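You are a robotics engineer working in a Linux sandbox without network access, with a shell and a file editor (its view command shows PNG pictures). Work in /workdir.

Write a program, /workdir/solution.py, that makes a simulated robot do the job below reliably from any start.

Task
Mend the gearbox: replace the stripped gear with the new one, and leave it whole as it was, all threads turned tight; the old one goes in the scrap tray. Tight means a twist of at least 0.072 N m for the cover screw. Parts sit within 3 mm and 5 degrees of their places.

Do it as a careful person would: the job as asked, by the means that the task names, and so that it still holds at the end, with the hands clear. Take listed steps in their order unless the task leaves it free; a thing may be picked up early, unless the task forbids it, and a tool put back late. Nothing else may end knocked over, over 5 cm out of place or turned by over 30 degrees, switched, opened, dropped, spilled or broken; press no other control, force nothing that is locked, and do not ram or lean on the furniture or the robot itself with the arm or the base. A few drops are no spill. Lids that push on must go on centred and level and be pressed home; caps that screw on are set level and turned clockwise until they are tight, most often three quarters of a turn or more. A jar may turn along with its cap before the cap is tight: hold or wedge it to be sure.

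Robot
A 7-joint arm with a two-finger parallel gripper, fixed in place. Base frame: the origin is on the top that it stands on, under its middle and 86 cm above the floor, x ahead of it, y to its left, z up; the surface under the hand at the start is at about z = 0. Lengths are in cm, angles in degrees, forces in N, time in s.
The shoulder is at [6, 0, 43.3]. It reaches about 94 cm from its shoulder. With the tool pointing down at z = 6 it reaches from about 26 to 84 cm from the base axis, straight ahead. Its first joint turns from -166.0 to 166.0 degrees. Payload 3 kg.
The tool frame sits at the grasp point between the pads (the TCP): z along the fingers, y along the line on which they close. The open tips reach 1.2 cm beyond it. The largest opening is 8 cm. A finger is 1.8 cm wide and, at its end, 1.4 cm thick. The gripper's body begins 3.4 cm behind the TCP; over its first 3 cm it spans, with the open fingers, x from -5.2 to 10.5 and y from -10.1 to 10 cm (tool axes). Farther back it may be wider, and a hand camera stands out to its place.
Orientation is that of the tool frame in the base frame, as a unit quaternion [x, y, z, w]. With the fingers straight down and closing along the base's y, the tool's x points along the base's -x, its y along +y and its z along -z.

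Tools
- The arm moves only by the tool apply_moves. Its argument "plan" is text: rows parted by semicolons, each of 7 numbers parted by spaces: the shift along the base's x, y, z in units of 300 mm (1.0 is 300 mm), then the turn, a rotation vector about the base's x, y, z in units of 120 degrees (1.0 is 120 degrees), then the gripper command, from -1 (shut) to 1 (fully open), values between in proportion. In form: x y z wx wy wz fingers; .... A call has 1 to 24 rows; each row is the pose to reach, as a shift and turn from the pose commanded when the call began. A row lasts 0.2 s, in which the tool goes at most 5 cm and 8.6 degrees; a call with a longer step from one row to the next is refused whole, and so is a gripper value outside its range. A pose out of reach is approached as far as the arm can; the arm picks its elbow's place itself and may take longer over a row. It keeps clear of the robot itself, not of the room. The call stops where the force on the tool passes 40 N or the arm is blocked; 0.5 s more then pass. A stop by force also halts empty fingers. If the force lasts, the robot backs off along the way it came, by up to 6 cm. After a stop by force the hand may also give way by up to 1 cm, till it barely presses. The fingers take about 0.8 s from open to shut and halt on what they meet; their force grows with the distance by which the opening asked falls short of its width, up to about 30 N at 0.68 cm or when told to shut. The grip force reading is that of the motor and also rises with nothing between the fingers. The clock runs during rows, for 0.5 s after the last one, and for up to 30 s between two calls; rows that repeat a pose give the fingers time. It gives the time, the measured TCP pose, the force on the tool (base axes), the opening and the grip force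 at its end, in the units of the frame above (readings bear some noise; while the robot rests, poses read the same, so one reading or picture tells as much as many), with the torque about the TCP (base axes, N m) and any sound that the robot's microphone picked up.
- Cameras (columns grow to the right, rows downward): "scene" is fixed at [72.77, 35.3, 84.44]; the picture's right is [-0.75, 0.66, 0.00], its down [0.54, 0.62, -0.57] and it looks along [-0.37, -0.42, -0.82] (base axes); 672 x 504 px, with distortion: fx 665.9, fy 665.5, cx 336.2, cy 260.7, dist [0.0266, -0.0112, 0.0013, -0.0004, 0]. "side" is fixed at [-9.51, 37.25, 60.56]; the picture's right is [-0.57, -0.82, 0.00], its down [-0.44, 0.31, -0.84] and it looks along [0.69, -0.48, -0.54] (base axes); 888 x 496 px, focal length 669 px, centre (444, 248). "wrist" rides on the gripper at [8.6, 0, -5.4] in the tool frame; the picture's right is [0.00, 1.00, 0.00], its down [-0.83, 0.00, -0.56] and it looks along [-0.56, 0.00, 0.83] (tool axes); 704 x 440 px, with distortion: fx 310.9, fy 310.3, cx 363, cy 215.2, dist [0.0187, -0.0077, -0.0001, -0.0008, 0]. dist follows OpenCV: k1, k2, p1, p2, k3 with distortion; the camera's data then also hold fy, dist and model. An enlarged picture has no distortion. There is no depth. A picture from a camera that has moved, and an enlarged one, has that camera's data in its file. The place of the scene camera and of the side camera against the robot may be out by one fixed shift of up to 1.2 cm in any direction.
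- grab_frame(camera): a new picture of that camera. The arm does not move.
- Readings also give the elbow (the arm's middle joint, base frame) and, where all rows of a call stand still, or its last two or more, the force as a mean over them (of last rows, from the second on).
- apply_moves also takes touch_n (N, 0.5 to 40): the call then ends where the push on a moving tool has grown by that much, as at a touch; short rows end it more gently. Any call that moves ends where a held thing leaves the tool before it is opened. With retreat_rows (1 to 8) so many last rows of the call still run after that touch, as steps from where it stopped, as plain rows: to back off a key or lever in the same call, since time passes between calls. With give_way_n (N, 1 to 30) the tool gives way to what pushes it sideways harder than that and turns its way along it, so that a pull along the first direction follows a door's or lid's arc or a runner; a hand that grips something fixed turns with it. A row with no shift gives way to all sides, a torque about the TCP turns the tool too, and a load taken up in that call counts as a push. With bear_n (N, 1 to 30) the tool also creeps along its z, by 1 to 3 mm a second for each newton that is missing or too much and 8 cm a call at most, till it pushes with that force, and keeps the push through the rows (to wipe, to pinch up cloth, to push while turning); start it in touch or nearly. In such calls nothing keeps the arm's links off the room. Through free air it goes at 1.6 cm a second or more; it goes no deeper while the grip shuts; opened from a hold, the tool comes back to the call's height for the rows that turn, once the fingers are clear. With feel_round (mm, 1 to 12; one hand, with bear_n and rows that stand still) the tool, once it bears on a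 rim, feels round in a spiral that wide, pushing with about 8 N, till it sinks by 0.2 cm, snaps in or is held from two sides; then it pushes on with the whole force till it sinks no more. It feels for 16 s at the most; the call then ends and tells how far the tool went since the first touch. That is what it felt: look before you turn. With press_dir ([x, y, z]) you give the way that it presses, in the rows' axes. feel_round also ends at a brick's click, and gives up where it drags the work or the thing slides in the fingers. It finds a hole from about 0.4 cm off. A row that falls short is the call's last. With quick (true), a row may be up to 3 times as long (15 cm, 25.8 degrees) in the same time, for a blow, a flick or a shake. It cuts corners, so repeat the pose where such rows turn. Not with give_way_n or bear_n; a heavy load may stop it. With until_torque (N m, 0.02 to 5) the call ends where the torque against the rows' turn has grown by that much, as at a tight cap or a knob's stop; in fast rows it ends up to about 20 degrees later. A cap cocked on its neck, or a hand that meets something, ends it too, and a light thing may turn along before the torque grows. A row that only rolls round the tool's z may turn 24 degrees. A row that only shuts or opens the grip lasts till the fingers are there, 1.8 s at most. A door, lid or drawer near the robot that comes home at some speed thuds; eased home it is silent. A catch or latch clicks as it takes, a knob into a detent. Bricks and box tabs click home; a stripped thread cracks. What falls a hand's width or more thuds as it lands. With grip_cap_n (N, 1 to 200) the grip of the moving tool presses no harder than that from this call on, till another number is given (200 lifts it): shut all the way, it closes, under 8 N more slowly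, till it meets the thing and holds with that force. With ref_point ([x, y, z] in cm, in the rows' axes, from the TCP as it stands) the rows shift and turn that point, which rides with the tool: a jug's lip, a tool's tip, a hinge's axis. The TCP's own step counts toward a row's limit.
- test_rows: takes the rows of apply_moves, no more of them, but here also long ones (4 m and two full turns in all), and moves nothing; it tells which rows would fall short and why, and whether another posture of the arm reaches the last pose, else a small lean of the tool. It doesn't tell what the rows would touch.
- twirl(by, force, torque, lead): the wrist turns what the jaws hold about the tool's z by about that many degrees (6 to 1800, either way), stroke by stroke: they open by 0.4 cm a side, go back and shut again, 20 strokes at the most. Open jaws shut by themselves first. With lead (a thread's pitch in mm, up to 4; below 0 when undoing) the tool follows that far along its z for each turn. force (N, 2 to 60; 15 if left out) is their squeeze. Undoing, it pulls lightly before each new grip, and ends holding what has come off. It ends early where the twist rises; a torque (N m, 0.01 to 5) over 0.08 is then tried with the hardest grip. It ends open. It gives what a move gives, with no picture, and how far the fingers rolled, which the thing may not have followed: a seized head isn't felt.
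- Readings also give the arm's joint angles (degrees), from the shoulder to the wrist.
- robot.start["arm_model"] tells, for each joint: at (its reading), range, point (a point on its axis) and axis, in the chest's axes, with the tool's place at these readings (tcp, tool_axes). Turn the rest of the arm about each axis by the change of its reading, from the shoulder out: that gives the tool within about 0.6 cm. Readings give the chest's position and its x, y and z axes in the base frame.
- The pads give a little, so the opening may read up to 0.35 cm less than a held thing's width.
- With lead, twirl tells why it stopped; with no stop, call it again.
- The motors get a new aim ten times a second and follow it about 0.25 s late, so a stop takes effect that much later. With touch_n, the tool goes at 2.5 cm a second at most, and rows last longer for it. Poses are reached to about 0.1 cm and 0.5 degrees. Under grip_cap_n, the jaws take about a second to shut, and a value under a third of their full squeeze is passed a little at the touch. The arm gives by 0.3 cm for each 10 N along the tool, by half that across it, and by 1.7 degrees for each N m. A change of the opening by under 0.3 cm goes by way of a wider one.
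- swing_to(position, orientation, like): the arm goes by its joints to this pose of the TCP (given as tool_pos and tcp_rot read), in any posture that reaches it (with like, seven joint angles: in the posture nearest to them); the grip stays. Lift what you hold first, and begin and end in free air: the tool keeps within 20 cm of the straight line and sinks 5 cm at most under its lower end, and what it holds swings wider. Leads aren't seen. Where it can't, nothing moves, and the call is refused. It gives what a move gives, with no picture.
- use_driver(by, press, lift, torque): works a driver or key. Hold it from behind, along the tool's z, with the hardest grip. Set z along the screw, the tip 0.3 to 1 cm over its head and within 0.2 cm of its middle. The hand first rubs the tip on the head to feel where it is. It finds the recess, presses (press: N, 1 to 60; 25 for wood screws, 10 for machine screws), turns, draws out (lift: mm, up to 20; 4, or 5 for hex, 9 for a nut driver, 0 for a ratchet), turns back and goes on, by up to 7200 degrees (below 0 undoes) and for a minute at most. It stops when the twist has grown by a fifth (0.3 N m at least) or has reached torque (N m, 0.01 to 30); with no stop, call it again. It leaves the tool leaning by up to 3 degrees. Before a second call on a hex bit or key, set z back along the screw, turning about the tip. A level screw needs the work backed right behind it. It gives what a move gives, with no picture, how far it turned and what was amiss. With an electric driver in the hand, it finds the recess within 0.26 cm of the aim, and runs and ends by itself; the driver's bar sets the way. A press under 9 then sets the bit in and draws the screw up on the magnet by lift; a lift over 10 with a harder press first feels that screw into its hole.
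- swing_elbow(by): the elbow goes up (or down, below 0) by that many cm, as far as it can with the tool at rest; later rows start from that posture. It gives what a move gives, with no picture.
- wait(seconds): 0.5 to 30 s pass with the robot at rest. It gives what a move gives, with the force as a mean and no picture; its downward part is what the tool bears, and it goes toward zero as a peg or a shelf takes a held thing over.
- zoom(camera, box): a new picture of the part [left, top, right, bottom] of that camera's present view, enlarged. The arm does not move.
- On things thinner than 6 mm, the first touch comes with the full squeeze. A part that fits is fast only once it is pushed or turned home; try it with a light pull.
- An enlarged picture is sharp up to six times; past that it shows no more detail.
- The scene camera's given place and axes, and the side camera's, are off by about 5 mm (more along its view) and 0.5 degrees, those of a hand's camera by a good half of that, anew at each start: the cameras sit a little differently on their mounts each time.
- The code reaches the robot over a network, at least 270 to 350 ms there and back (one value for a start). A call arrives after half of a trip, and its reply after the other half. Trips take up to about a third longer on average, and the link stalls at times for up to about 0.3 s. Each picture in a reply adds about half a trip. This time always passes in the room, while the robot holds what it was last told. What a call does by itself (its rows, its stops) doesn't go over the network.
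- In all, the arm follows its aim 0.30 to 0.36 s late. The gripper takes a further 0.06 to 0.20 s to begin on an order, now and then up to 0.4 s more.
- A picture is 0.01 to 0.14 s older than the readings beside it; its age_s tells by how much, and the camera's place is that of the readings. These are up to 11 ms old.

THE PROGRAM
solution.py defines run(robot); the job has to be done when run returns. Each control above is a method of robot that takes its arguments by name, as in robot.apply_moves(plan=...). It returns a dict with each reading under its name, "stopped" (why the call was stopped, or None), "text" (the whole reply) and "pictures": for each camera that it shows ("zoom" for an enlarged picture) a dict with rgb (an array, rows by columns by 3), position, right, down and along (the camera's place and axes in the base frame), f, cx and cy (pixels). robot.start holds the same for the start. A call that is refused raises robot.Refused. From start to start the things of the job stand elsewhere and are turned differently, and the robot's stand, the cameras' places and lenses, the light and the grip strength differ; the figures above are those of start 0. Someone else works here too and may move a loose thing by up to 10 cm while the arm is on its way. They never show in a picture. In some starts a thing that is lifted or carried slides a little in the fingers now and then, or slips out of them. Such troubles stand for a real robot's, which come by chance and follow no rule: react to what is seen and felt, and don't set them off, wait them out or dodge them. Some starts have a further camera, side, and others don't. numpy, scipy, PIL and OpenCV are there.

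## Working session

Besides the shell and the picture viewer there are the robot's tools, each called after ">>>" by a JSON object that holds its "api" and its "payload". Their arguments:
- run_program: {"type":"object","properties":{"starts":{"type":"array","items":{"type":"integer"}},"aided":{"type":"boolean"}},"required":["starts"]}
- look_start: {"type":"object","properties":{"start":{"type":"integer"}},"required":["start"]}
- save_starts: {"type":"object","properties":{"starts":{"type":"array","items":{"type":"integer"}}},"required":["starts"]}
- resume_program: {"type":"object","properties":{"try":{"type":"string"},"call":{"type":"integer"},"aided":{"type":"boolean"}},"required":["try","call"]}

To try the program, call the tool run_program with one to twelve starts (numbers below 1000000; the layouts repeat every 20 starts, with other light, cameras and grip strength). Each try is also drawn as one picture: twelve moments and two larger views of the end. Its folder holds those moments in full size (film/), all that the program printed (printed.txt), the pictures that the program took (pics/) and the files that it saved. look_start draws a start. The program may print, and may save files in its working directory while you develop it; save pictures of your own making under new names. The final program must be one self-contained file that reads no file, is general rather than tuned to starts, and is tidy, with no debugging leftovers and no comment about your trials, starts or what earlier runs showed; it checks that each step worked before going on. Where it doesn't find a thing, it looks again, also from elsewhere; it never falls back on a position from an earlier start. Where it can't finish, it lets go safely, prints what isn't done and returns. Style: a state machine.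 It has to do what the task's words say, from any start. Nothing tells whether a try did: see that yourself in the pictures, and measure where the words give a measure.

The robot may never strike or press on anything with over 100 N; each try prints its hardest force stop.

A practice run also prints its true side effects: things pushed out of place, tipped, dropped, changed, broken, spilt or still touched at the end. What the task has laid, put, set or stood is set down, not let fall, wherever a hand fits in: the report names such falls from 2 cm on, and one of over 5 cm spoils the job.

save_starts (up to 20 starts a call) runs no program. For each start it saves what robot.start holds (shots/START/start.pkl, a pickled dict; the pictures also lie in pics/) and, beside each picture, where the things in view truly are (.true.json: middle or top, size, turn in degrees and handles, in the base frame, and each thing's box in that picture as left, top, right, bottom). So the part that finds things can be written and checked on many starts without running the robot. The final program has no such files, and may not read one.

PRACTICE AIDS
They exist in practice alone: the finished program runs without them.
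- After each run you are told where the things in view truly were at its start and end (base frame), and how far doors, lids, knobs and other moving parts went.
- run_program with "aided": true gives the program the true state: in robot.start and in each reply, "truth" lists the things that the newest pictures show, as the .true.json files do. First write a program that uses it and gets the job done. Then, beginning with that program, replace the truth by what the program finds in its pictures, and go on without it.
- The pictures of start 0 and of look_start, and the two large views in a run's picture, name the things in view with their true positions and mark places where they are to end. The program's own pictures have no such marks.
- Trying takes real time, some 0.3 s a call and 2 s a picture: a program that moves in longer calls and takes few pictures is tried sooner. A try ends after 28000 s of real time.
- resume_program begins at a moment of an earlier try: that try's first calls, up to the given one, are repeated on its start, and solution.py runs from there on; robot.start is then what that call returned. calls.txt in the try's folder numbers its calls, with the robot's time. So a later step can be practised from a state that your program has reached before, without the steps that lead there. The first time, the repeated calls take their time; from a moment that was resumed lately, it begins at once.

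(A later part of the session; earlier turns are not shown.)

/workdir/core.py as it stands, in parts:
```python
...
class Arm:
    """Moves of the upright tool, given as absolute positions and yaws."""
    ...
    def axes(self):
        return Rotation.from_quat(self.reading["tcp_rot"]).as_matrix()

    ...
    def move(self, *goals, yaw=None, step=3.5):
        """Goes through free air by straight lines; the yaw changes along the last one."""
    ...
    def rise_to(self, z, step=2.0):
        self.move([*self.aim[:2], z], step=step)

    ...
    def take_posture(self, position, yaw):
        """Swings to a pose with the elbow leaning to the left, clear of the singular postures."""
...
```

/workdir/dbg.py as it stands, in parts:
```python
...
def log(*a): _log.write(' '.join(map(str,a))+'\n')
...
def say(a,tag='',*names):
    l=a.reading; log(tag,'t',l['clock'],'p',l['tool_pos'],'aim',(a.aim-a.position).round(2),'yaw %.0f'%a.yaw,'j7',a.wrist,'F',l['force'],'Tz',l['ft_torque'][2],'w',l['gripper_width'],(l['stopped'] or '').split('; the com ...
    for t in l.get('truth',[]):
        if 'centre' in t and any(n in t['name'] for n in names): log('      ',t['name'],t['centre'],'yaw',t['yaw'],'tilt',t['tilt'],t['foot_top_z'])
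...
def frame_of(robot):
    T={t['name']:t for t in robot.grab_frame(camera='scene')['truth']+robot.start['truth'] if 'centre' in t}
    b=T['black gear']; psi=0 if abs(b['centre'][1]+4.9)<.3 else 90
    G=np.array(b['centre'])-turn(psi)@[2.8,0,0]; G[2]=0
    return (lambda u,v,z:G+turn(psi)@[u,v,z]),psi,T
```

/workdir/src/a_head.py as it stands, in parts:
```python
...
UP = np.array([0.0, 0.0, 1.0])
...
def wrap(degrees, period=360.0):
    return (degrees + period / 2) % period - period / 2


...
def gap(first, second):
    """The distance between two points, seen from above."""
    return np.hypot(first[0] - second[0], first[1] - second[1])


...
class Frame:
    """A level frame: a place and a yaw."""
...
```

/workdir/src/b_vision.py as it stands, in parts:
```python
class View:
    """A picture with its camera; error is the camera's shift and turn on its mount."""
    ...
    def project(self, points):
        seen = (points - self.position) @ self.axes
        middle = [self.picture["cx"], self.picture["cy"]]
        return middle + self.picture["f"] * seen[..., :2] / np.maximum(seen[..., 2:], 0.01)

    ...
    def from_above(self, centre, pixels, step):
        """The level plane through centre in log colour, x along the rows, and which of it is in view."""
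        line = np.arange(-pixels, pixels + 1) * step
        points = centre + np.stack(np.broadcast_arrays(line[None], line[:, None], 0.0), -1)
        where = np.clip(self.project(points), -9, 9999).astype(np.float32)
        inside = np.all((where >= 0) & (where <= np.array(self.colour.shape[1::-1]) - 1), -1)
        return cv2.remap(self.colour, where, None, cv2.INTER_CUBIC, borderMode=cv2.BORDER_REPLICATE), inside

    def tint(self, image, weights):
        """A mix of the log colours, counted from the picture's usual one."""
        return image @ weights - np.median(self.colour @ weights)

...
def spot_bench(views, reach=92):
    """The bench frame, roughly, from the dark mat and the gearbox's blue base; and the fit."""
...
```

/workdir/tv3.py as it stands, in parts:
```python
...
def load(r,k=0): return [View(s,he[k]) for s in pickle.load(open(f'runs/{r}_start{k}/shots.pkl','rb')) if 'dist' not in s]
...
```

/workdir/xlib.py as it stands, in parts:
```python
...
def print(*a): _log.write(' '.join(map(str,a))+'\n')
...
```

```bash
cd /workdir && cat > lay.py <<'E'
import json,glob,pickle,numpy as np
np.set_printoptions(precision=1,suppress=True)
from scipy.spatial.transform import Rotation as R
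def layout(k):
    T={}
    for f in glob.glob(f'shots/{k}/pics/*true.json'):
        for t in json.load(open(f))['things']:
            if 'centre' in t or t['name'] not in T: T[t['name']]=t
    g=T['stripped gear']; psi=(g['yaw']-180+180)%360-180; G=np.array(g['centre']); G[2]=0
    return T,G,psi
if __name__=='__main__':
  for k in range(20):
    T,G,psi=layout(k)
    M=R.from_euler('z',psi,degrees=True).as_matrix()
    st=pickle.load(open(f'shots/{k}/start.pkl','rb'))
    L=lambda n: ((np.array(T[n].get('centre') or T[n]['top'])-G)@M)[:2] if n in T else None
    y=lambda n: round((T[n]['yaw']-psi+90)%180-90) if n in T else None
    print(k,G[:2],psi,'tray',L('scrap tray'),y('scrap tray'),'drv',L('cross screwdriver'),y('cross screwdriver'),'leaf',L('leaflet'),y('leaflet'),'tool',np.array(st['tool_pos']),'base',((np.array([6,0,0])-G)@M)[:2],[n for n in T if n not in('stripped gear','scrap tray','cross screwdriver','leaflet','black gear','new gear','brass output gear','gearbox cover','cover screw')],len(st['pictures']))
E
python3 lay.py; cat runs/009_start5/calls.txt | tail -8 | cut -c1-420; cat runs/009_start5/log.txt | tail -3
```

```text
0 [50.9 -4.9] 0.0 tray [-25.5  -5.7] 8 drv [-26.3   4.2] -5 leaf [ -4.9 -27.3] 9 tool [ 44.  -20.3  34.8] base [-44.9   4.9] ['black wall adapter'] 3
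1 [50.9 -4.9] 0.0 tray [-24.1  -3.8] -8 drv [-26.1   9.6] -16 leaf None None tool [47.  30.5 29.5] base [-44.9   4.9] [] 3
2 [50.9 -4.9] 0.0 tray [-20.1  -8.7] -9 drv [-21.7   5.1] 17 leaf [ -4.2 -27.4] -2 tool [ 29.1 -29.   29.5] base [-44.9   4.9] ['black tool tray', 'orange desoldering pump'] 3
3 [45.9 -4.9] 0.0 tray [-19.9  -2.9] 0 drv [-23.    7.6] -10 leaf [ 10.3 -25.5] -3 tool [ 40.7 -20.4  32.8] base [-39.9   4.9] ['black wall adapter'] 3
4 [50.9 -4.9] 0.0 tray [-21.   -3.5] -12 drv [-27.7   8.6] 4 leaf [ -5.7 -31.7] 8 tool [54.  -0.5 34.2] base [-44.9   4.9] [] 3
5 [35.9 -4.9] 0.0 tray [-12.5  -8.9] -20 drv [-12.8   7.5] 33 leaf None None tool [44.   4.9 35.6] base [-29.9   4.9] [] 3
6 [45.9 -4.9] 0.0 tray [-21.4  -6. ] 0 drv [-23.1   6.5] 26 leaf [ -7.  -22.9] 2 tool [42.6 -5.5 37. ] base [-39.9   4.9] [] 3
7 [ 4.9 55.9] 90.0 tray [-23.8  -3.1] 0 drv [-21.2  11.8] -23 leaf [ -4.  -23.8] -2 tool [ 7.  38.7 39.2] base [-55.9  -1.1] [] 3
8 [35.9 -4.9] 0.0 tray [-14.9  -8.1] -77 drv [-11.6   9.5] -20 leaf [  3.8 -29.8] 9 tool [ 41.7 -24.7  31.2] base [-29.9   4.9] ['black wall adapter'] 3
9 [ 4.9 55.9] 90.0 tray [-19.5  -4.6] 18 drv [-13.8  15.3] 3 leaf [  5.7 -24.1] -5 tool [ 2.9 48.5 36.6] base [-55.9  -1.1] [] 3
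10 [ 4.9 55.9] 90.0 tray [-25.6  -4.8] 31 drv [-25.9  11.9] 24 leaf [ -3.9 -31.5] -14 tool [ 1.4 38.3 30.8] base [-55.9  -1.1] [] 3
11 [50.9 -4.9] 0.0 tray [-18.8  -2.5] 19 drv [-10.4  10.1] 0 leaf [  0.  -27.4] 12 tool [47.7 -8.9 31.8] base [-44.9   4.9] [] 3
12 [55.9 -4.9] 0.0 tray [-16.6  -5.7] -2 drv [-21.7  14.1] -9 leaf None None tool [35.  27.7 38. ] base [-49.9   4.9] [] 3
13 [45.9 -4.9] 0.0 tray [-21.1  -5.2] -39 drv [-20.6  15.3] -7 leaf [ 10.  -22.2] -3 tool [47.6 -9.6 34. ] base [-39.9   4.9] [] 3
14 [55.9 -4.9] 0.0 tray [-17.7   0. ] 87 drv [-20.4  12.3] 4 leaf [  0.4 -20.9] -1 tool [ 42.8 -22.9  29.9] base [-49.9   4.9] ['black tool tray', 'black wall adapter'] 3
15 [ 4.9 55.9] 90.0 tray [-21.4  -6.4] -10 drv None None leaf [  1.9 -26.4] -9 tool [17.3 47.  39.4] base [-55.9  -1.1] [] 3
16 [55.9 -4.9] 0.0 tray [-25.6  -4.6] -16 drv [-16.7   8.8] 23 leaf [  8.1 -27. ] -14 tool [ 44.7 -18.8  30.4] base [-49.9   4.9] [] 3
17 [ 4.9 55.9] 90.0 tray [-24.1  -3.2] 4 drv [-24.5   7.5] 9 leaf [  3.3 -25.8] 5 tool [ 7.2 46.6 31.6] base [-55.9  -1.1] [] 3
18 [ 4.9 55.9] 90.0 tray [-19.2  -5.5] 14 drv [-26.4   6. ] -9 leaf None None tool [-8.5 41.6 37.8] base [-55.9  -1.1] [] 3
19 [45.9 -4.9] 0.0 tray [-16.   -1.1] -1 drv [-9.4  7.3] 0 leaf None None tool [43.  22.4 35.9] base [-39.9   4.9] [] 3
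91 178.6 s apply_moves
92 180.6 s apply_moves
93 183.7 s apply_moves
94 185.3 s apply_moves
95 186.7 s apply_moves
96 189.9 s apply_moves
97 191.3 s apply_moves
98 193.2 s apply_moves
above t 171.2 p [28.67, -5.01, 10.28] aim [-0.05  0.08  0.08] yaw 0 j7 -83.7 F [-0.6, 0.1, -0.3] Tz -0.02 w 1.69  
 touch t 178.6 p [28.6, -4.9, 9.84] aim [-0.03  0.02  0.  ] yaw -157 j7 60.5 F [0.4, 0.2, 0.9] Tz -0.01 w 1.69 row 5: the force on the tool changed by as much as was asked 
stroke 220 lean 52 t 183.7 p [28.58, -4.89, 9.98] aim [-0.01  0.01 -0.04] yaw 63 j7 -140.7 F [0.8, -0.6, -0.5] Tz -0.01 w 0.75  
```

View /workdir/runs/009_start5/film.png

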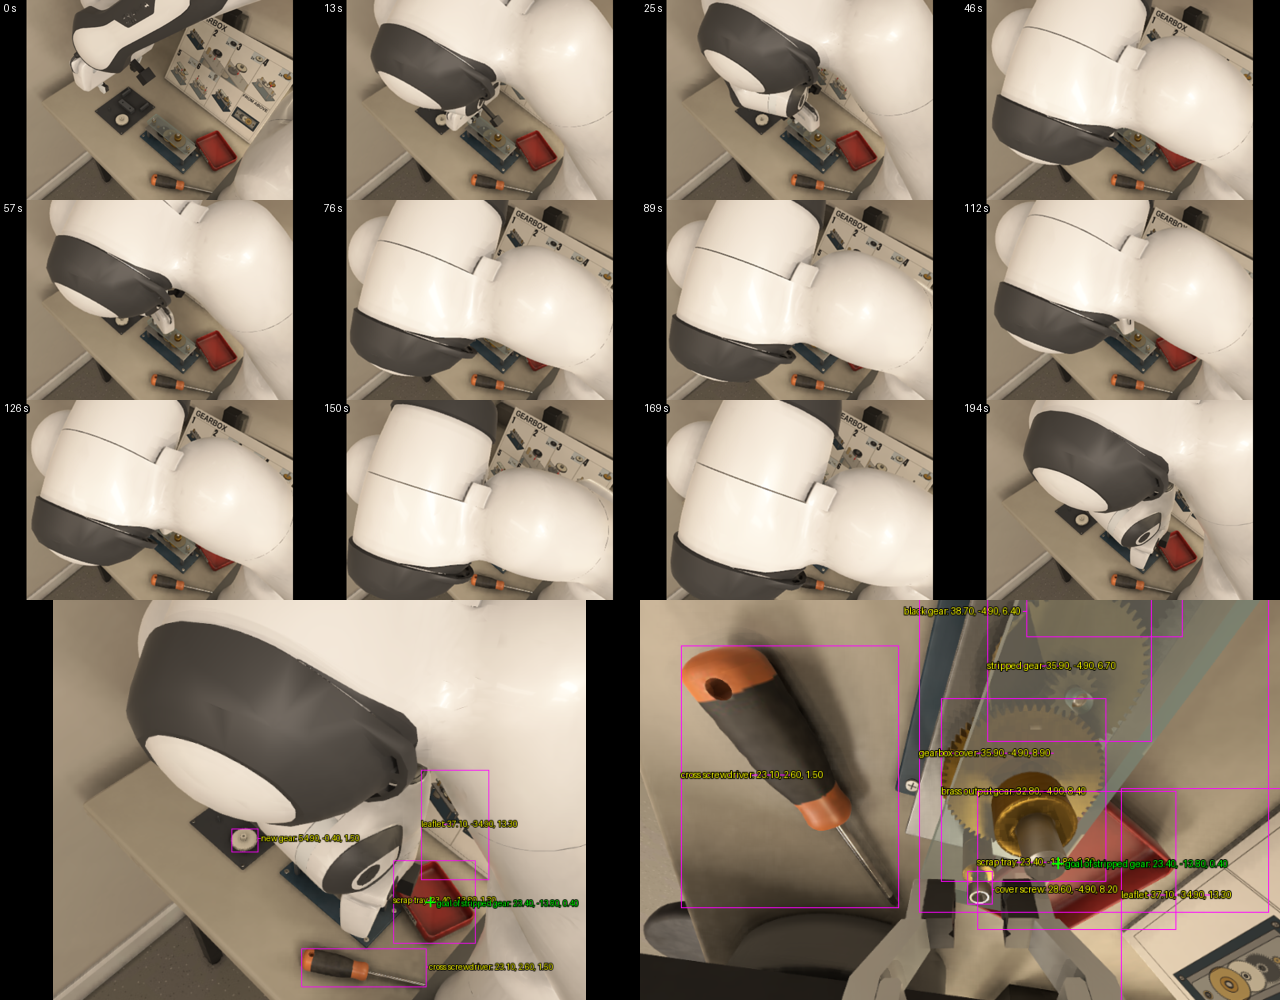

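```bash
cd /workdir && for r in 005_start0 011_start0 007_start5; do echo "=== $r"; sed -n '/^def run/,$p' runs/$r/solution.py; done; cut -c1-600 runs/011_start0/log.txt | grep -v '^     ' | head -30; python3 - <<'E'
import pickle,numpy as np
np.set_printoptions(precision=1,suppress=True)
S=[s for s in pickle.load(open('runs/005_start0/shots.pkl','rb')) if 'dist' not in s]
for i,s in enumerate(S): print(i,s['position'],s['along'],s['f'],s['rgb'].shape,s['tool_pos'],s['tag'])
E
grep -h "lean\|J \[" runs/007_start5/log.txt | cut -c1-220 | head -20
```

```text
=== 005_start0
def run(robot):
    a=Arm(robot)
    T={t['name']:t for t in robot.start['truth'] if 'centre' in t}
    G=np.array(T['stripped gear']['centre']); G[2]=0; psi=round((T['stripped gear']['yaw']+180)%360); psi=psi-360 if psi>180 else psi
    Rg=Rot.from_euler('z',psi,degrees=True).as_matrix(); W=lambda u,v,z:G+Rg@[u,v,z]
    a.go([*a.p[:2],36],down(0)); a.go(W(0,0,34),down(psi)); a.frame('over')
    def view(P,s,yaw,pitch,size,tag):
        R=down(psi+yaw,pitch); p=P-R@(np.array([8.6,0,-5.4])+s*np.array([-.56,0,.83]))
        a.go(p,R); a.say(tag); a.frame(tag); a.zoom_at(P,size,tag)
    for yaw,pitch in ((0,0),(80,0),(80,20),(0,20),(-80,20),(-80,0)): view(W(0,0,5),21,yaw,pitch,28,'box')
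    for yaw,pitch in ((-80,0),(-80,20),(0,20),(0,0),(60,0)): view(W(22,0,1),20,yaw,pitch,28,'mat')
    a.dump()
    a.go(W(0,0,16),down(psi)); 
    rng=np.random.default_rng(0); c=np.zeros(3); p0=a.p
    for d in [(0,0,0)]*2+[(.04,0,0)]*6+[(-.04,0,0)]*6+[(0,.04,0)]*6+[(0,-.04,0)]*6+[(0,0,-.1)]*6:
        a.shift(d,hold=1); c+=d; print(c,a.p-p0,Rot.from_matrix(a.R@down(psi).T).as_rotvec(degrees=True))
=== 011_start0
def run(robot):
    a=Arm(robot); W,psi,T=frame_of(robot); a.yaw=psi+wrap(a.yaw-psi)
    a.jaws(2.2); a.move(W(0,0,10)); a.settle(W(0,0,10)); t=a.press_to(7.6,3); say(a,f'touch {t}','stripped'); z0=a.position[2]
    a.rise_to(a.aim[2]+.1); a.jaws(0); say(a,'pinion','stripped'); zoom_at(a,W(0,0,7),8)
    t=a.press_to(11.5,10,.15); say(a,f'lifted {t}'); zoom_at(a,W(0,0,10),8); say(a,'','gear')
    tray=np.array(T['scrap tray']['centre']); 
    a.rise_to(14); a.move([*tray[:2],14],yaw=psi-130); a.move([*tray[:2],5]); t=a.press_to(2,3); say(a,f'tray {t}'); zoom_at(a,[*tray[:2],1],14); say(a,'','gear'); a.jaws(2.2); a.rise_to(14); zoom_at(a,[*tray[:2],1],14); say(a,'left','gear','tray')
    a.move(W(19,4.5,14),yaw=psi); a.move(W(19,4.5,5)); a.settle(W(19,4.5,5)); zoom_at(a,W(19,4.5,2),8); t=a.press_to(2.4,3); say(a,f'touch {t}','new'); a.rise_to(a.aim[2]+.1); a.jaws(0); say(a,'pinion','new'); zoom_at(a,W(19,4.5,2),8)
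    t=a.press_to(6,10,.15); say(a,f'lifted {t}'); zoom_at(a,W(19,4.5,5),8); say(a,'','new')
    a.move(W(19,4.5,13),W(0,0,13),W(0,0,11.6)); a.settle(W(0,0,11.6),.03); zoom_at(a,W(0,0,9),8); say(a,'over','new'); 
    t=a.press_to(z0-.2,3,.1); say(a,f'down {t}'); zoom_at(a,W(0,0,8),8); say(a,'','gear')
    dump()
=== 007_start5
def run(robot):
    a=Arm(robot)
    T={t['name']:t for t in robot.start['truth'] if 'centre' in t}
    G=np.array(T['stripped gear']['centre']); G[2]=0; psi=round((T['stripped gear']['yaw']+180)%360); psi=psi-360 if psi>180 else psi
    Rg=Rot.from_euler('z',psi,degrees=True).as_matrix(); W=lambda u,v,z:G+Rg@[u,v,z]
    a.js('start')
    a.go([*a.p[:2],36],down(0)); a.go(W(0,0,34),down(psi)); a.js('over')
    for u in (-7.3,7.3):
        a.go(W(u,0,15),down(psi)); a.js('low')
        a.last=robot.swing_elbow(by=20); a.js('swung'); print(a.last['stopped'])
        for k in range(2):
          for t in (-96,192,-192,96):
            n=abs(t)//24
            a.rows([((0,0,0),(0,0,t*(i+1)/n),1) for i in range(n)]); a.js(f'roll {t}')
    for u,v,z in ((26.2,4.5,8),(22.6,-5.4,8),(0,0,15),(-7.3,0,15)):
        a.shift([0,0,16-a.p[2]]);a.go(W(u,v,16),down(psi));a.go(W(u,v,z),down(psi)); a.js('low')
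touch True t 418.8 p [50.93, -4.83, 8.24] aim [-0.01 -0.04  0.  ] yaw -0 j7 -57.5 F [0.7, -0.2, -0.6] Tz -0.01 w 2.15 ow 15: the force on the tool changed by as much as was asked 
pinion t 422.1 p [50.95, -4.86, 8.34] aim [-0.02  0.01 -0.01] yaw -0 j7 -57.5 F [0.5, -3.1, 0.0] Tz 0.04 w 0.93  {'mean force': [-0.18, -1.69, 0.09]}
lifted False t 428.6 p [50.9, -4.86, 11.39] aim [0.03 0.01 0.11] yaw -0 j7 -53.9 F [-0.6, -0.5, -0.7] Tz 0.0 w 0.93  
 t 428.6 p [50.9, -4.86, 11.39] aim [0.03 0.01 0.11] yaw -0 j7 -53.9 F [-0.6, -0.5, -0.7] Tz 0.0 w 0.93  
tray True t 441.7 p [25.52, -10.62, 3.08] aim [-0.15 -0.    0.  ] yaw -130 j7 22.1 F [-0.1, 0.6, -0.2] Tz -0.02 w 0.93 ow 15: the force on the tool changed by as much as was asked 
 t 441.7 p [25.52, -10.62, 3.08] aim [-0.15 -0.    0.  ] yaw -130 j7 22.1 F [-0.1, 0.6, -0.2] Tz -0.02 w 0.93 ow 15: the force on the tool changed by as much as was asked 
left t 446.3 p [25.45, -10.63, 14.01] aim [-0.05  0.01 -0.01] yaw -130 j7 35.5 F [-0.1, -1.0, -0.4] Tz 0.02 w 2.21  
touch True t 459.9 p [69.85, -0.5, 3.03] aim [0.   0.06 0.  ] yaw 0 j7 -32.1 F [-0.2, 0.6, 0.0] Tz 0.0 w 2.21 ow 17: the force on the tool changed by as much as was asked 
pinion t 463.2 p [69.77, -0.48, 3.12] aim [0.08 0.01 0.01] yaw 0 j7 -32.3 F [-0.1, 2.2, 0.7] Tz 0.01 w 0.89  {'mean force': [0.01, 1.99, 0.26]}
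lifted False t 468.8 p [69.91, -0.38, 6.04] aim [-0.06 -0.09 -0.04] yaw 0 j7 -31.4 F [0.0, -0.1, -0.2] Tz 0.01 w 0.89  
 t 468.8 p [69.91, -0.38, 6.04] aim [-0.06 -0.09 -0.04] yaw 0 j7 -31.4 F [0.0, -0.1, -0.2] Tz 0.01 w 0.89  
over t 478.3 p [50.91, -4.82, 11.65] aim [-0.   -0.08 -0.04] yaw 0 j7 -50.1 F [-0.4, 0.1, 0.4] Tz 0.03 w 0.89  
down True t 480.8 p [50.88, -4.85, 11.12] aim [ 0.03 -0.05  0.  ] yaw 0 j7 -50.8 F [0.5, 0.2, 0.7] Tz 0.01 w 0.89 row 6: the force on the tool changed by as much as was asked 
 t 480.8 p [50.88, -4.85, 11.12] aim [ 0.03 -0.05  0.  ] yaw 0 j7 -50.8 F [0.5, 0.2, 0.7] Tz 0.01 w 0.89 row 6: the force on the tool changed by as much as was asked 
0 [38.9 -5.2 22.7] [ 0.6  0.  -0.8] 541.0 (442, 704, 3) [47.5 -5.2 17.2] box
1 [ 49.  -16.4  22.5] [ 0.1  0.6 -0.8] 530.6 (442, 704, 3) [50.5 -7.9 17. ] box
2 [50.1 -9.8 25.5] [ 0.   0.2 -1. ] 532.6 (442, 704, 3) [51.1 -3.6 17.4] box
3 [45.6 -5.1 25.4] [ 0.2  0.  -1. ] 532.8 (442, 704, 3) [51.9 -5.1 17.3] box
4 [50.   0.1 25.5] [ 0.  -0.2 -1. ] 532.6 (442, 704, 3) [51.1 -6.1 17.4] box
5 [48.8  6.8 22.5] [ 0.1 -0.5 -0.8] 532.8 (442, 704, 3) [50.3 -1.7 17. ] box
6 [70.9  6.4 17.9] [ 0.1 -0.6 -0.8] 514.9 (442, 704, 3) [72.4 -2.2 12.4] mat
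7 [71.9 -0.  20.2] [ 0.  -0.2 -1. ] 500.0 (442, 704, 3) [73.1 -6.2 12.1] mat
8 [68.2 -5.2 20.7] [ 0.2  0.  -1. ] 511.1 (442, 704, 3) [74.4 -5.2 12.5] mat
9 [61.7 -4.8 17.5] [ 0.6  0.  -0.8] 503.6 (442, 704, 3) [70.4 -4.8 12.1] mat
10 [ 67.2 -14.7  17.8] [ 0.3  0.5 -0.8] 512.7 (442, 704, 3) [71.5 -7.2 12.3] mat
start t 0.0 p [44.05, 4.92, 35.62] yaw -0.0 J [4.8, -22.8, 2.6, 154.3, 1.3, 48.4, 6.4] E [1.07, -0.01, 75.46] None
over t 3.3 p [35.78, -4.81, 33.82] yaw -0.0 J [-3.7, -38.6, -6.4, 168.9, -5.2, 49.6, -5.3] E [-7.09, 0.18, 73.05] [180.0, -250.0]
low t 7.0 p [31.42, -4.93, 21.67] yaw -0.1 J [-67.3, -83.8, 90.9, 173.8, 90.2, 83.7, -61.0] E [1.44, 32.22, 46.86] [180.0, -140.0]
swung t 8.4 p [31.44, -4.9, 21.68] yaw -0.1 J [-67.3, -78.1, 89.3, 173.8, 88.0, 78.3, -60.9] E [1.73, 31.82, 49.96] None
roll -96 t 10.2 p [31.48, -4.96, 21.79] yaw -96.2 J [-67.4, -83.6, 90.6, 173.7, 89.8, 83.6, 35.0] E [1.46, 32.01, 46.49] [80.0, -240.0]
roll 192 t 12.8 p [31.44, -5.08, 21.84] yaw 96.2 J [-67.4, -85.1, 90.9, 173.7, 90.1, 84.8, -157.2] E [1.76, 32.37, 45.8] [270.0, -50.0]
roll -192 t 15.4 p [31.46, -5.0, 21.83] yaw -96.5 J [-67.4, -84.5, 90.7, 173.7, 90.0, 84.4, 35.3] E [1.77, 32.45, 46.3] [80.0, -240.0]
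roll 96 t 17.2 p [31.44, -4.98, 21.87] yaw 0.5 J [-67.7, -80.5, 89.3, 173.6, 88.1, 80.8, -61.6] E [1.61, 31.95, 48.44] [180.0, -140.0]
roll -96 t 19.0 p [31.44, -4.99, 21.82] yaw -96.5 J [-67.5, -82.2, 90.0, 173.8, 89.3, 82.3, 35.2] E [1.91, 31.98, 47.49] [80.0, -240.0]
roll 192 t 21.6 p [31.46, -4.95, 21.86] yaw 96.3 J [-67.2, -83.2, 90.3, 173.7, 89.2, 83.0, -157.1] E [1.64, 31.99, 46.84] [270.0, -50.0]
roll -192 t 24.2 p [31.46, -5.01, 21.84] yaw -96.2 J [-67.6, -83.0, 90.2, 173.7, 89.4, 83.1, 35.0] E [1.51, 31.94, 47.14] [80.0, -240.0]
roll 96 t 26.0 p [31.41, -5.05, 21.82] yaw 0.5 J [-67.8, -77.8, 88.7, 173.7, 87.2, 78.4, -61.7] E [2.06, 31.5, 50.49] [180.0, -140.0]
low t 28.0 p [43.15, -4.97, 15.15] yaw -0.3 J [-90.8, -79.3, 103.6, 151.4, 96.7, 73.9, -61.4] E [14.45, 31.32, 47.4] [180.0, -150.0]
swung t 30.2 p [43.15, -5.0, 15.15] yaw -0.3 J [-110.2, -34.1, 117.6, 152.4, 72.7, 31.1, -57.5] E [20.19, 17.1, 67.3] None
roll -96 t 32.0 p [43.22, -4.87, 15.02] yaw -96.8 J [-103.9, -43.4, 112.6, 151.4, 79.0, 40.1, 36.6] E [19.25, 21.41, 64.03] [80.0, -280.0]
roll 192 t 34.6 p [43.19, -4.86, 15.03] yaw 95.8 J [-121.2, -25.1, 127.1, 153.5, 62.9, 22.5, -148.1] E [20.95, 12.03, 69.8] [270.0, -90.0]
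roll -192 t 37.4 p [43.2, -4.76, 15.0] yaw -96.6 J [-103.7, -43.3, 112.6, 151.5, 79.2, 40.0, 36.3] E [19.12, 21.52, 64.13] [80.0, -280.0]
roll 96 t 39.2 p [43.21, -4.82, 14.99] yaw -0.3 J [-109.8, -34.9, 117.6, 152.1, 73.7, 31.8, -58.0] E [20.18, 17.26, 66.99] [180.0, -180.0]
roll -96 t 41.0 p [43.24, -4.83, 14.99] yaw -96.6 J [-103.8, -43.6, 112.6, 151.4, 79.5, 40.2, 36.1] E [19.35, 21.38, 64.1] [80.0, -280.0]
roll 192 t 43.6 p [43.26, -4.81, 15.01] yaw 96.0 J [-120.9, -25.4, 126.9, 153.4, 63.7, 22.7, -148.9] E [20.95, 11.99, 69.63] [270.0, -90.0]
```

>>> {"api": "save_starts", "payload": {"starts": [120,141,162,183,204,225,246,267,288,309,330,351,372,393,414,435,456,477,498,519]}}

```text
shots/120: start.pkl, pics/000_scene.true.json, pics/000_wrist.true.json, pics/000_side.true.json
shots/141: start.pkl, pics/000_scene.true.json, pics/000_wrist.true.json, pics/000_side.true.json
shots/162: start.pkl, pics/000_scene.true.json, pics/000_wrist.true.json, pics/000_side.true.json
shots/183: start.pkl, pics/000_scene.true.json, pics/000_wrist.true.json, pics/000_side.true.json
shots/204: start.pkl, pics/000_scene.true.json, pics/000_wrist.true.json, pics/000_side.true.json
shots/225: start.pkl, pics/000_scene.true.json, pics/000_wrist.true.json, pics/000_side.true.json
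shots/246: start.pkl, pics/000_scene.true.json, pics/000_wrist.true.json, pics/000_side.true.json
shots/267: start.pkl, pics/000_scene.true.json, pics/000_wrist.true.json, pics/000_side.true.json
shots/288: start.pkl, pics/000_scene.true.json, pics/000_wrist.true.json, pics/000_side.true.json
shots/309: start.pkl, pics/000_scene.true.json, pics/000_wrist.true.json, pics/000_side.true.json
shots/330: start.pkl, pics/000_scene.true.json, pics/000_wrist.true.json, pics/000_side.true.json
shots/351: start.pkl, pics/000_scene.true.json, pics/000_wrist.true.json, pics/000_side.true.json
shots/372: start.pkl, pics/000_scene.true.json, pics/000_wrist.true.json, pics/000_side.true.json
shots/393: start.pkl, pics/000_scene.true.json, pics/000_wrist.true.json, pics/000_side.true.json
shots/414: start.pkl, pics/000_scene.true.json, pics/000_wrist.true.json, pics/000_side.true.json
shots/435: start.pkl, pics/000_scene.true.json, pics/000_wrist.true.json, pics/000_side.true.json
shots/456: start.pkl, pics/000_scene.true.json, pics/000_wrist.true.json, pics/000_side.true.json
shots/477: start.pkl, pics/000_scene.true.json, pics/000_wrist.true.json, pics/000_side.true.json
shots/498: start.pkl, pics/000_scene.true.json, pics/000_wrist.true.json, pics/000_side.true.json
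shots/519: start.pkl, pics/000_scene.true.json, pics/000_wrist.true.json, pics/000_side.true.json
```

```bash
cd /workdir && cat > tv1.py <<'E'
import pickle,json,glob,time,os
from multiprocessing import Pool
from lay import layout
MAT_U=22.6
exec(open('src/a_head.py').read()+open('src/b_vision.py').read())
np.set_printoptions(precision=1,suppress=True)
def f(k):
    st=pickle.load(open(f'shots/{k}/start.pkl','rb')); T,G,psi=layout(k)
    o=f'{k:3d} {G[:2]} '
    V={n:View(p) for n,p in st['pictures'].items()}
    for ns in (list(V),['scene','wrist']):
        F,s=spot_bench([V[n] for n in ns])
        o+=f' | {s:.2f} {gap(F.origin,G):5.1f} {wrap(F.yaw-psi):4.0f}'
    # false score: paint the bench over
    for v in V.values():
        P=Frame(G,psi); poly=np.array([P(u,w,z) for u in(-12,32) for w in(-10,10) for z in (0,10)])
        if ((poly-v.position)@v.axes[:,2]).min()>1:
            cv2.fillConvexPoly(v.colour,cv2.convexHull(v.project(poly).astype(np.int32)),np.median(v.colour,(0,1)).tolist())
        else: v.colour[:]=3
    o+=f' | false {spot_bench(list(V.values()))[1]:.2f}'
    return o+f' tool {np.array(st["tool_pos"])}'
print('\n'.join(Pool(2).map(f,sorted(int(x) for x in os.listdir('shots') if int(x)>=20))))
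E
python3 tv1.py
```

```text
120 [50.9 -4.9]  | 0.45   0.2   -3 | 0.44   0.9   -3 | false 0.24 tool [43.  25.6 35.4]
141 [50.9 -4.9]  | 0.46   0.9   -3 | 0.52   0.9   -3 | false 0.21 tool [ 29.5 -27.4  32.2]
162 [50.9 -4.9]  | 0.42   0.7   -3 | 0.44   0.7   -3 | false 0.26 tool [42.8  6.5 36. ]
183 [45.9 -4.9]  | 0.40   0.3   -3 | 0.41   1.2 -174 | false 0.25 tool [48.5  0.5 32.3]
204 [50.9 -4.9]  | 0.37   0.7   -3 | 0.39   0.7   -3 | false 0.12 tool [49.7 -3.  31.1]
225 [35.9 -4.9]  | 0.43   0.9    0 | 0.47   1.6    0 | false 0.38 tool [48.2 -6.  35. ]
246 [45.9 -4.9]  | 0.48   0.8   -3 | 0.48   0.8   -3 | false 0.16 tool [49.8 25.6 31.1]
267 [ 4.9 55.9]  | 0.37   0.1    0 | 0.36   0.7   -3 | false 0.18 tool [ 6.5 45.7 30.9]
288 [35.9 -4.9]  | 0.38  86.8 -114 | 0.39   0.7    0 | false 0.38 tool [48.3 -4.8 32.7]
309 [ 4.9 55.9]  | 0.43   0.8    0 | 0.46   0.1    0 | false 0.31 tool [16.6 53.4 38.1]
330 [ 4.9 55.9]  | 0.53   0.8    0 | 0.57   0.8    0 | false 0.21 tool [25.3 41.4 36.8]
351 [50.9 -4.9]  | 0.40   0.5    0 | 0.42   0.5    0 | false 0.24 tool [ 46.9 -12.3  29.6]
372 [55.9 -4.9]  | 0.35   0.1    0 | 0.31   0.6    0 | false 0.25 tool [ 45.8 -16.1  30.1]
393 [45.9 -4.9]  | 0.43   0.3    0 | 0.46   0.4    0 | false 0.31 tool [ 44.3 -19.8  30.9]
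414 [55.9 -4.9]  | 0.36   0.8    0 | 0.37   0.8    0 | false 0.26 tool [ 44.4 -19.4  32.4]
435 [ 4.9 55.9]  | 0.49   0.1    3 | 0.49   0.7   -3 | false 0.21 tool [-25.   50.1  30.4]
456 [55.9 -4.9]  | 0.40   0.7   -3 | 0.41   0.7   -3 | false 0.17 tool [46.9 12.3 34.3]
477 [ 4.9 55.9]  | 0.41   0.6    0 | 0.42   0.7   -3 | false 0.22 tool [-5.2 47.5 39.7]
498 [ 4.9 55.9]  | 0.42   0.1    0 | 0.42   1.6   -3 | false 0.19 tool [-4.9 48.1 37.8]
519 [45.9 -4.9]  | 0.40   1.2   -3 | 0.40   1.7   -3 | false 0.29 tool [47.  11.9 32.7]
```

```bash
cd /workdir && cat > tv4.py <<'E'
import pickle,sys
from lay import layout
MAT_U=22.6
exec(open('src/a_head.py').read()+open('src/b_vision.py').read())
rows=[]
for k in map(int,sys.argv[1:]):
    st=pickle.load(open(f'shots/{k}/start.pkl','rb')); V=[View(p) for p in st['pictures'].values()]
    F,s=spot_bench(V); r=[]
    for v in V:
        im=v.picture['rgb'].copy()
        for u,l,w in ((22.6,7.7,8.7),(0,9.9,4.3)):
            P=np.array([F(u+a*l,b*w,.4) for a,b in((1,1),(1,-1),(-1,-1),(-1,1))])
            if ((P-v.position)@v.axes[:,2]).min()>1: cv2.polylines(im,[v.project(P).astype(np.int32)],True,(0,255,0),2)
        r.append(cv2.resize(im,(int(im.shape[1]*330/im.shape[0]),330)))
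    rows.append(np.hstack(r))
W=min(r.shape[1] for r in rows); cv2.imwrite('view/m.png',np.vstack([r[:,:W] for r in rows])[...,::-1])
E
python3 tv4.py 288 225 183
```

```text
(no output)
```

View /workdir/view/m.png

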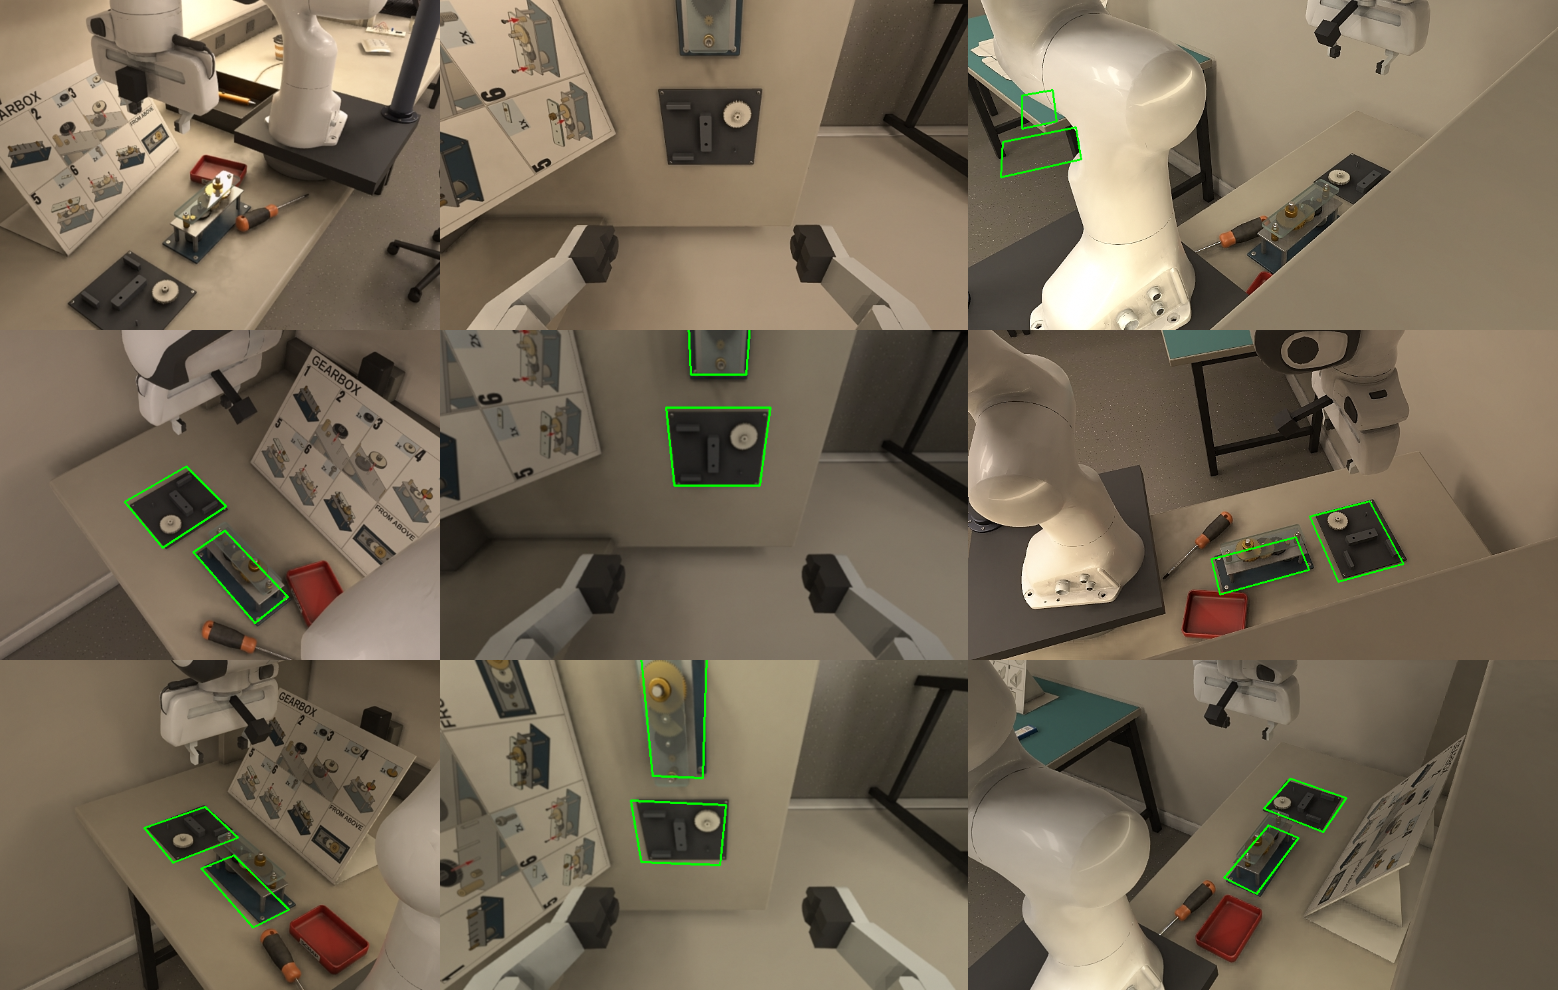

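```bash
cd /workdir && cat > tv5.py <<'E'
import pickle,os
from multiprocessing import Pool
from lay import layout
MAT_U=22.6
exec(open('src/a_head.py').read()+open('src/b_vision.py').read())
step=.7; pixels=int(92/step)
def maps(views):
    out=[]
    near = np.hypot(*np.mgrid[-pixels:pixels + 1, -pixels:pixels + 1]) < pixels
    for view in views:
        image, inside = view.from_above(0.4 * UP, pixels, step)
        light = image.mean(-1)
        around = cv2.morphologyEx(light, cv2.MORPH_CLOSE, np.ones((31, 31), np.uint8))
        out.append((near * inside * np.clip((around - light) / 0.5, 0, 1), near * inside * np.clip((view.tint(image, [-1, 0, 1]) - 0.15) / 0.2, 0, 1), inside*1.))
    return np.sum(out,0)
def score(patches,G,psi):
    half = int(max(np.hypot(abs(u) + length, width) + 4 for _, u, length, width in patches) / step)
    line = np.arange(-half, half + 1) * step; t=f=0
    Y,X=np.mgrid[-pixels:pixels+1,-pixels:pixels+1]*step; ok=np.hypot(X-G[0],Y-G[1])<4
    for yaw in range(-180,180,6):
        local = (line[None] + 1j * line[:, None]) * np.exp(-1j * np.radians(yaw)); total=1
        for shade, u, length, width in patches:
            outside = np.maximum(abs(local.real - u) - length, abs(local.imag) - width)
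            body, band = outside <= 0, (outside > 0) & (outside < 2.5)
            shape = (body / body.sum() - band / band.sum()).astype("f")
            total = total * np.maximum(cv2.filter2D(shade.astype("f"), -1, shape, borderType=cv2.BORDER_CONSTANT), 0) ** (1 / len(patches))
        if abs(wrap(yaw-psi))<20: t=max(t,total[ok].max()); f=max(f,total[np.hypot(X-G[0],Y-G[1])>9].max())
        elif abs(wrap(yaw-psi))>30: f=max(f,total.max())
    return t,f
def f(k):
    st=pickle.load(open(f'shots/{k}/start.pkl','rb')); T,G,psi=layout(k); o=[]
    V={n:View(p) for n,p in st['pictures'].items()}
    for ns in (list(V),['scene','wrist']):
        d,b,c=maps([V[n] for n in ns])
        for n in (c+.01,c+1,len(ns)):
            o.append(score([(d/n,MAT_U,7.7,8.7),(b/n,0,9.9,4.3)],G,psi))
    return o
ks=sorted(int(x) for x in os.listdir('shots'))
r=np.array(Pool(2).map(f,ks)); np.set_printoptions(precision=2,suppress=True,linewidth=200)
print('true min',r[...,0].min(0),'false max',r[...,1].max(0)); q=r[...,0]/r[...,1]
print(np.sort(q,0)[:6]); print(np.array(ks)[np.argsort(q,0)[:6]])
E
python3 tv5.py
```

```text
true min [0.33 0.24 0.3  0.31 0.21 0.29] false max [0.41 0.29 0.39 0.46 0.31 0.48]
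[[0.94 1.13 1.12 0.95 1.09 1.07]
 [1.07 1.19 1.2  1.1  1.09 1.16]
 [1.12 1.2  1.21 1.11 1.14 1.16]
 [1.14 1.2  1.24 1.13 1.25 1.22]
 [1.15 1.21 1.3  1.18 1.28 1.22]
 [1.19 1.27 1.3  1.19 1.28 1.27]]
[[288 120 141 183 141 141]
 [120 141  17 141 183  15]
 [  1   0  12 120  12  12]
 [  0   1  10  12  15   7]
 [225  12 120   1 435 267]
 [ 17  16   7 519 120 435]]
```

```bash
cd /workdir && python3 - <<'E'
s=open('tv5.py').read()
s=s.replace("for _, u, length, width in patches","for _, u, v, length, width in patches").replace("for shade, u, length, width in patches","for shade, u, v, length, width in patches").replace("abs(local.imag) - width","abs(local.imag - v) - width")
s=s.replace("""        for n in (c+.01,c+1,len(ns)):
            o.append(score([(d/n,MAT_U,7.7,8.7),(b/n,0,9.9,4.3)],G,psi))""","""        n=c+1; P=[(d/n,MAT_U,0,7.7,8.7),(b/n,0,0,9.9,4.3)]
        gold=0;white=0
        for v in [V[x] for x in ns]:
            im,ins=v.from_above(8*UP,pixels,step); gold=gold+ins*np.clip((v.tint(im,[.5,.5,-1])-.15)/.3,0,1)
            im,ins=v.from_above(1.8*UP,pixels,step); l=im.mean(-1); white=white+ins*np.clip((l-cv2.morphologyEx(l,cv2.MORPH_OPEN,np.ones((9,9),np.uint8)))/.7,0,1)
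        o.append(score(P+[(-d/n,19,4.5,1.8,1.8)],G,psi))
        o.append(score(P+[(white/n,19,4.5,1.8,1.8)],G,psi))
        o.append(score(P+[(white/n,19,4.5,1.8,1.8),(gold/n,-3.12,0,2,2)],G,psi))""")
open('tv5.py','w').write(s)
E
python3 tv5.py
```

```text
true min [0.19 0.29 0.24 0.18 0.25 0.19] false max [0.2  0.21 0.17 0.2  0.23 0.18]
[[1.22 1.66 1.79 1.13 1.33 1.72]
 [1.33 1.68 1.8  1.41 1.49 1.85]
 [1.45 1.73 1.87 1.44 1.61 1.85]
 [1.5  1.76 1.93 1.48 1.71 1.98]
 [1.57 1.77 1.96 1.49 1.72 1.99]
 [1.6  1.79 2.01 1.5  1.76 2.02]]
[[ 17  10  16  17 141  16]
 [ 10 288  10  12  17 141]
 [288 141 120  14 288 330]
 [  7 519   1 435   7   2]
 [120  17 330  10 183  12]
 [ 12   7   3 288   2 456]]
```

```bash
cd /workdir && cat > e.py <<'E'
def run(robot):
    a=Arm(robot); W,psi,T=frame_of(robot)
    a.rise_to(34); a.move(W(10,0,32),yaw=psi); a.take_posture(W(10,0,24),psi); a.move(W(0,0,12)); say(a,'at')
    log({k:v for k,v in robot.test_rows(plan='0 0 0.1 0 0 0 0').items() if k!='truth'})
    tray=np.array(T['scrap tray']['centre'])
    for yaw in range(-180,181,30):
        rows=[(W(-2,-4,12),yaw/2),(np.array([*tray[:2],9]),yaw),(np.array([*tray[:2],3]),yaw)]
        plan=';'.join(' '.join(f'{x:.4f}' for x in [*(p-a.aim)/30,0,0,y/120,0]) for p,y in rows)
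        r=robot.test_rows(plan=plan); log(yaw,r['text'] if yaw else {k:v for k,v in r.items() if k!='truth'})
E
cat core.py dbg.py e.py > solution.py
```

```text
(no output)
```

>>> {"api": "run_program", "payload": {"starts": [8], "aided": true}}

```text
start 8: the program ran to its end; ended at 16 s after 19 calls; force stops 0; side effects: none; picture: runs/022_start8/film.png
truly, at the start (base frame, cm): black gear middle [38.7, -4.9, 6.4], turned 180.0 degrees; new gear middle [54.9, -0.4, 1.5], turned 180.0 degrees; brass output gear middle [32.8, -4.9, 8.4], turned 180.0 degrees; gearbox cover middle [35.9, -4.9, 8.9], turned 180.0 degrees; cover screw middle [43.2, -4.9, 8.2], turned 180.0 degrees; cover screw middle [28.6, -4.9, 8.2], turned 180.0 degrees; stripped gear middle [35.9, -4.9, 6.7], turned 180.0 degrees; scrap tray top [21.0, -13.0, 0.4], turned 103.0 degrees; leaflet middle [39.7, -34.7, 13.3], turned -171.0 degrees; black wall adapter middle [50.0, -55.3, 17.0], turned 180.0 degrees; scrap tray middle [21.0, -13.0, 1.3], turned 103.0 degrees; cross screwdriver middle [24.3, 4.6, 1.5], turned 160.0 degrees
truly, at the end (base frame, cm): black gear middle [38.7, -4.9, 6.4], turned 180.0 degrees; new gear middle [54.9, -0.4, 1.5], turned 180.0 degrees; brass output gear middle [32.8, -4.9, 8.4], turned 180.0 degrees; gearbox cover middle [35.9, -4.9, 8.9], turned 180.0 degrees; cover screw middle [43.2, -4.9, 8.2], turned 180.0 degrees; cover screw middle [28.6, -4.9, 8.2], turned 180.0 degrees; stripped gear middle [35.9, -4.9, 6.7], turned 180.0 degrees; scrap tray top [21.0, -13.0, 0.4], turned 103.0 degrees; cross screwdriver middle [24.3, 4.6, 1.5], turned 160.0 degrees; scrap tray middle [21.0, -13.0, 1.3], turned 103.0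 degrees; leaflet middle [39.7, -34.7, 13.3], turned -171.0 degrees
```

```bash
cd /workdir && cut -c1-520 runs/022_start8/log.txt
```

```text
at t 11.1 p [35.74, -4.94, 12.04] aim [ 0.11  0.03 -0.03] yaw 0 j7 -72.6 F [-0.8, 0.0, 0.9] Tz -0.01 w 8.01  
{'stopped': None, 'text': 'every row is in reach', 'every row is in reach': '', 'pictures': {}}
-180 every row is in reach
-150 would fall short: row 3 (row 3: the arm would meet the robot's body; short by 2.5 cm and 0.0 degrees; no clear posture reaches the last pose from here; it does with the tool turned by [13.0, 7.0, 0.0] degrees about the base axes)
-120 would fall short: row 3 (row 3: the arm would meet the robot's body; short by 4.8 cm and 0.0 degrees; no clear posture reaches the last pose from here; it does with the tool turned by [15.0, 26.0, 0.0] degrees about the base axes)
-90 would fall short: row 3 (row 3: the arm would meet the robot's body; short by 5.3 cm and 0.0 degrees; no clear posture reaches the last pose from here; it does with the tool turned by [0.0, 30.0, 0.0] degrees about the base axes)
-60 would fall short: row 2, 3 (row 2: the arm would meet the robot's body; short by 0.8 cm and 2.0 degrees; no clear posture reaches the last pose from here; it does with the tool turned by [-7.0, 13.0, 0.0] degrees about the base axes)
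-30 would fall short: row 2, 3 (row 2: the arm would meet the robot's body; short by 0.8 cm and 1.0 degrees; no clear posture reaches the last pose from here; it does with the tool turned by [-8.0, 29.0, 0.0] degrees about the base axes)
0 {'stopped': None, 'text': "would fall short: row 3 (row 3: the arm would meet the robot's body; short by 2.7 cm and 0.0 degrees; no clear posture reaches the last pose from here; it does with the tool turned by [15.0, 0.0, 0.0] degrees about the base axes)", 'would fall short': "row 3 (row 3: the arm would meet the robot's body; short by 2.7 cm and 0.0 degrees; no clear posture reaches the last pose from here; it does with the tool turned by [15.0, 0.0, 0.0] degrees about the base axes)", 'pictures': {}}
30 every row is in reach
60 would fall short: row 3 (row 3: the arm would meet the robot's body; short by 4.7 cm and 0.0 degrees; no clear posture reaches the last pose from here; it does with the tool turned by [-8.0, 29.0, 0.0] degrees about the base axes)
90 would fall short: row 3 (row 3: the arm would meet the robot's body; short by 5.3 cm and 0.0 degrees; no clear posture reaches the last pose from here; it does with the tool turned by [0.0, 30.0, 0.0] degrees about the base axes)
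120 would fall short: row 2 (row 2: joint 4, 7 at its end (1 is at the shoulder); short by 0.8 cm and 3.0 degrees; another posture of the arm reaches the last pose)
150 would fall short: row 2, 3 (row 2: joint 4, 7 at its end (1 is at the shoulder); short by 3.8 cm and 21.0 degrees; another posture of the arm reaches the last pose)
180 would fall short: row 2, 3 (row 2: joint 2, 4, 7 at its end (1 is at the shoulder); short by 6.1 cm and 41.0 degrees; another posture of the arm reaches the last pose)
```

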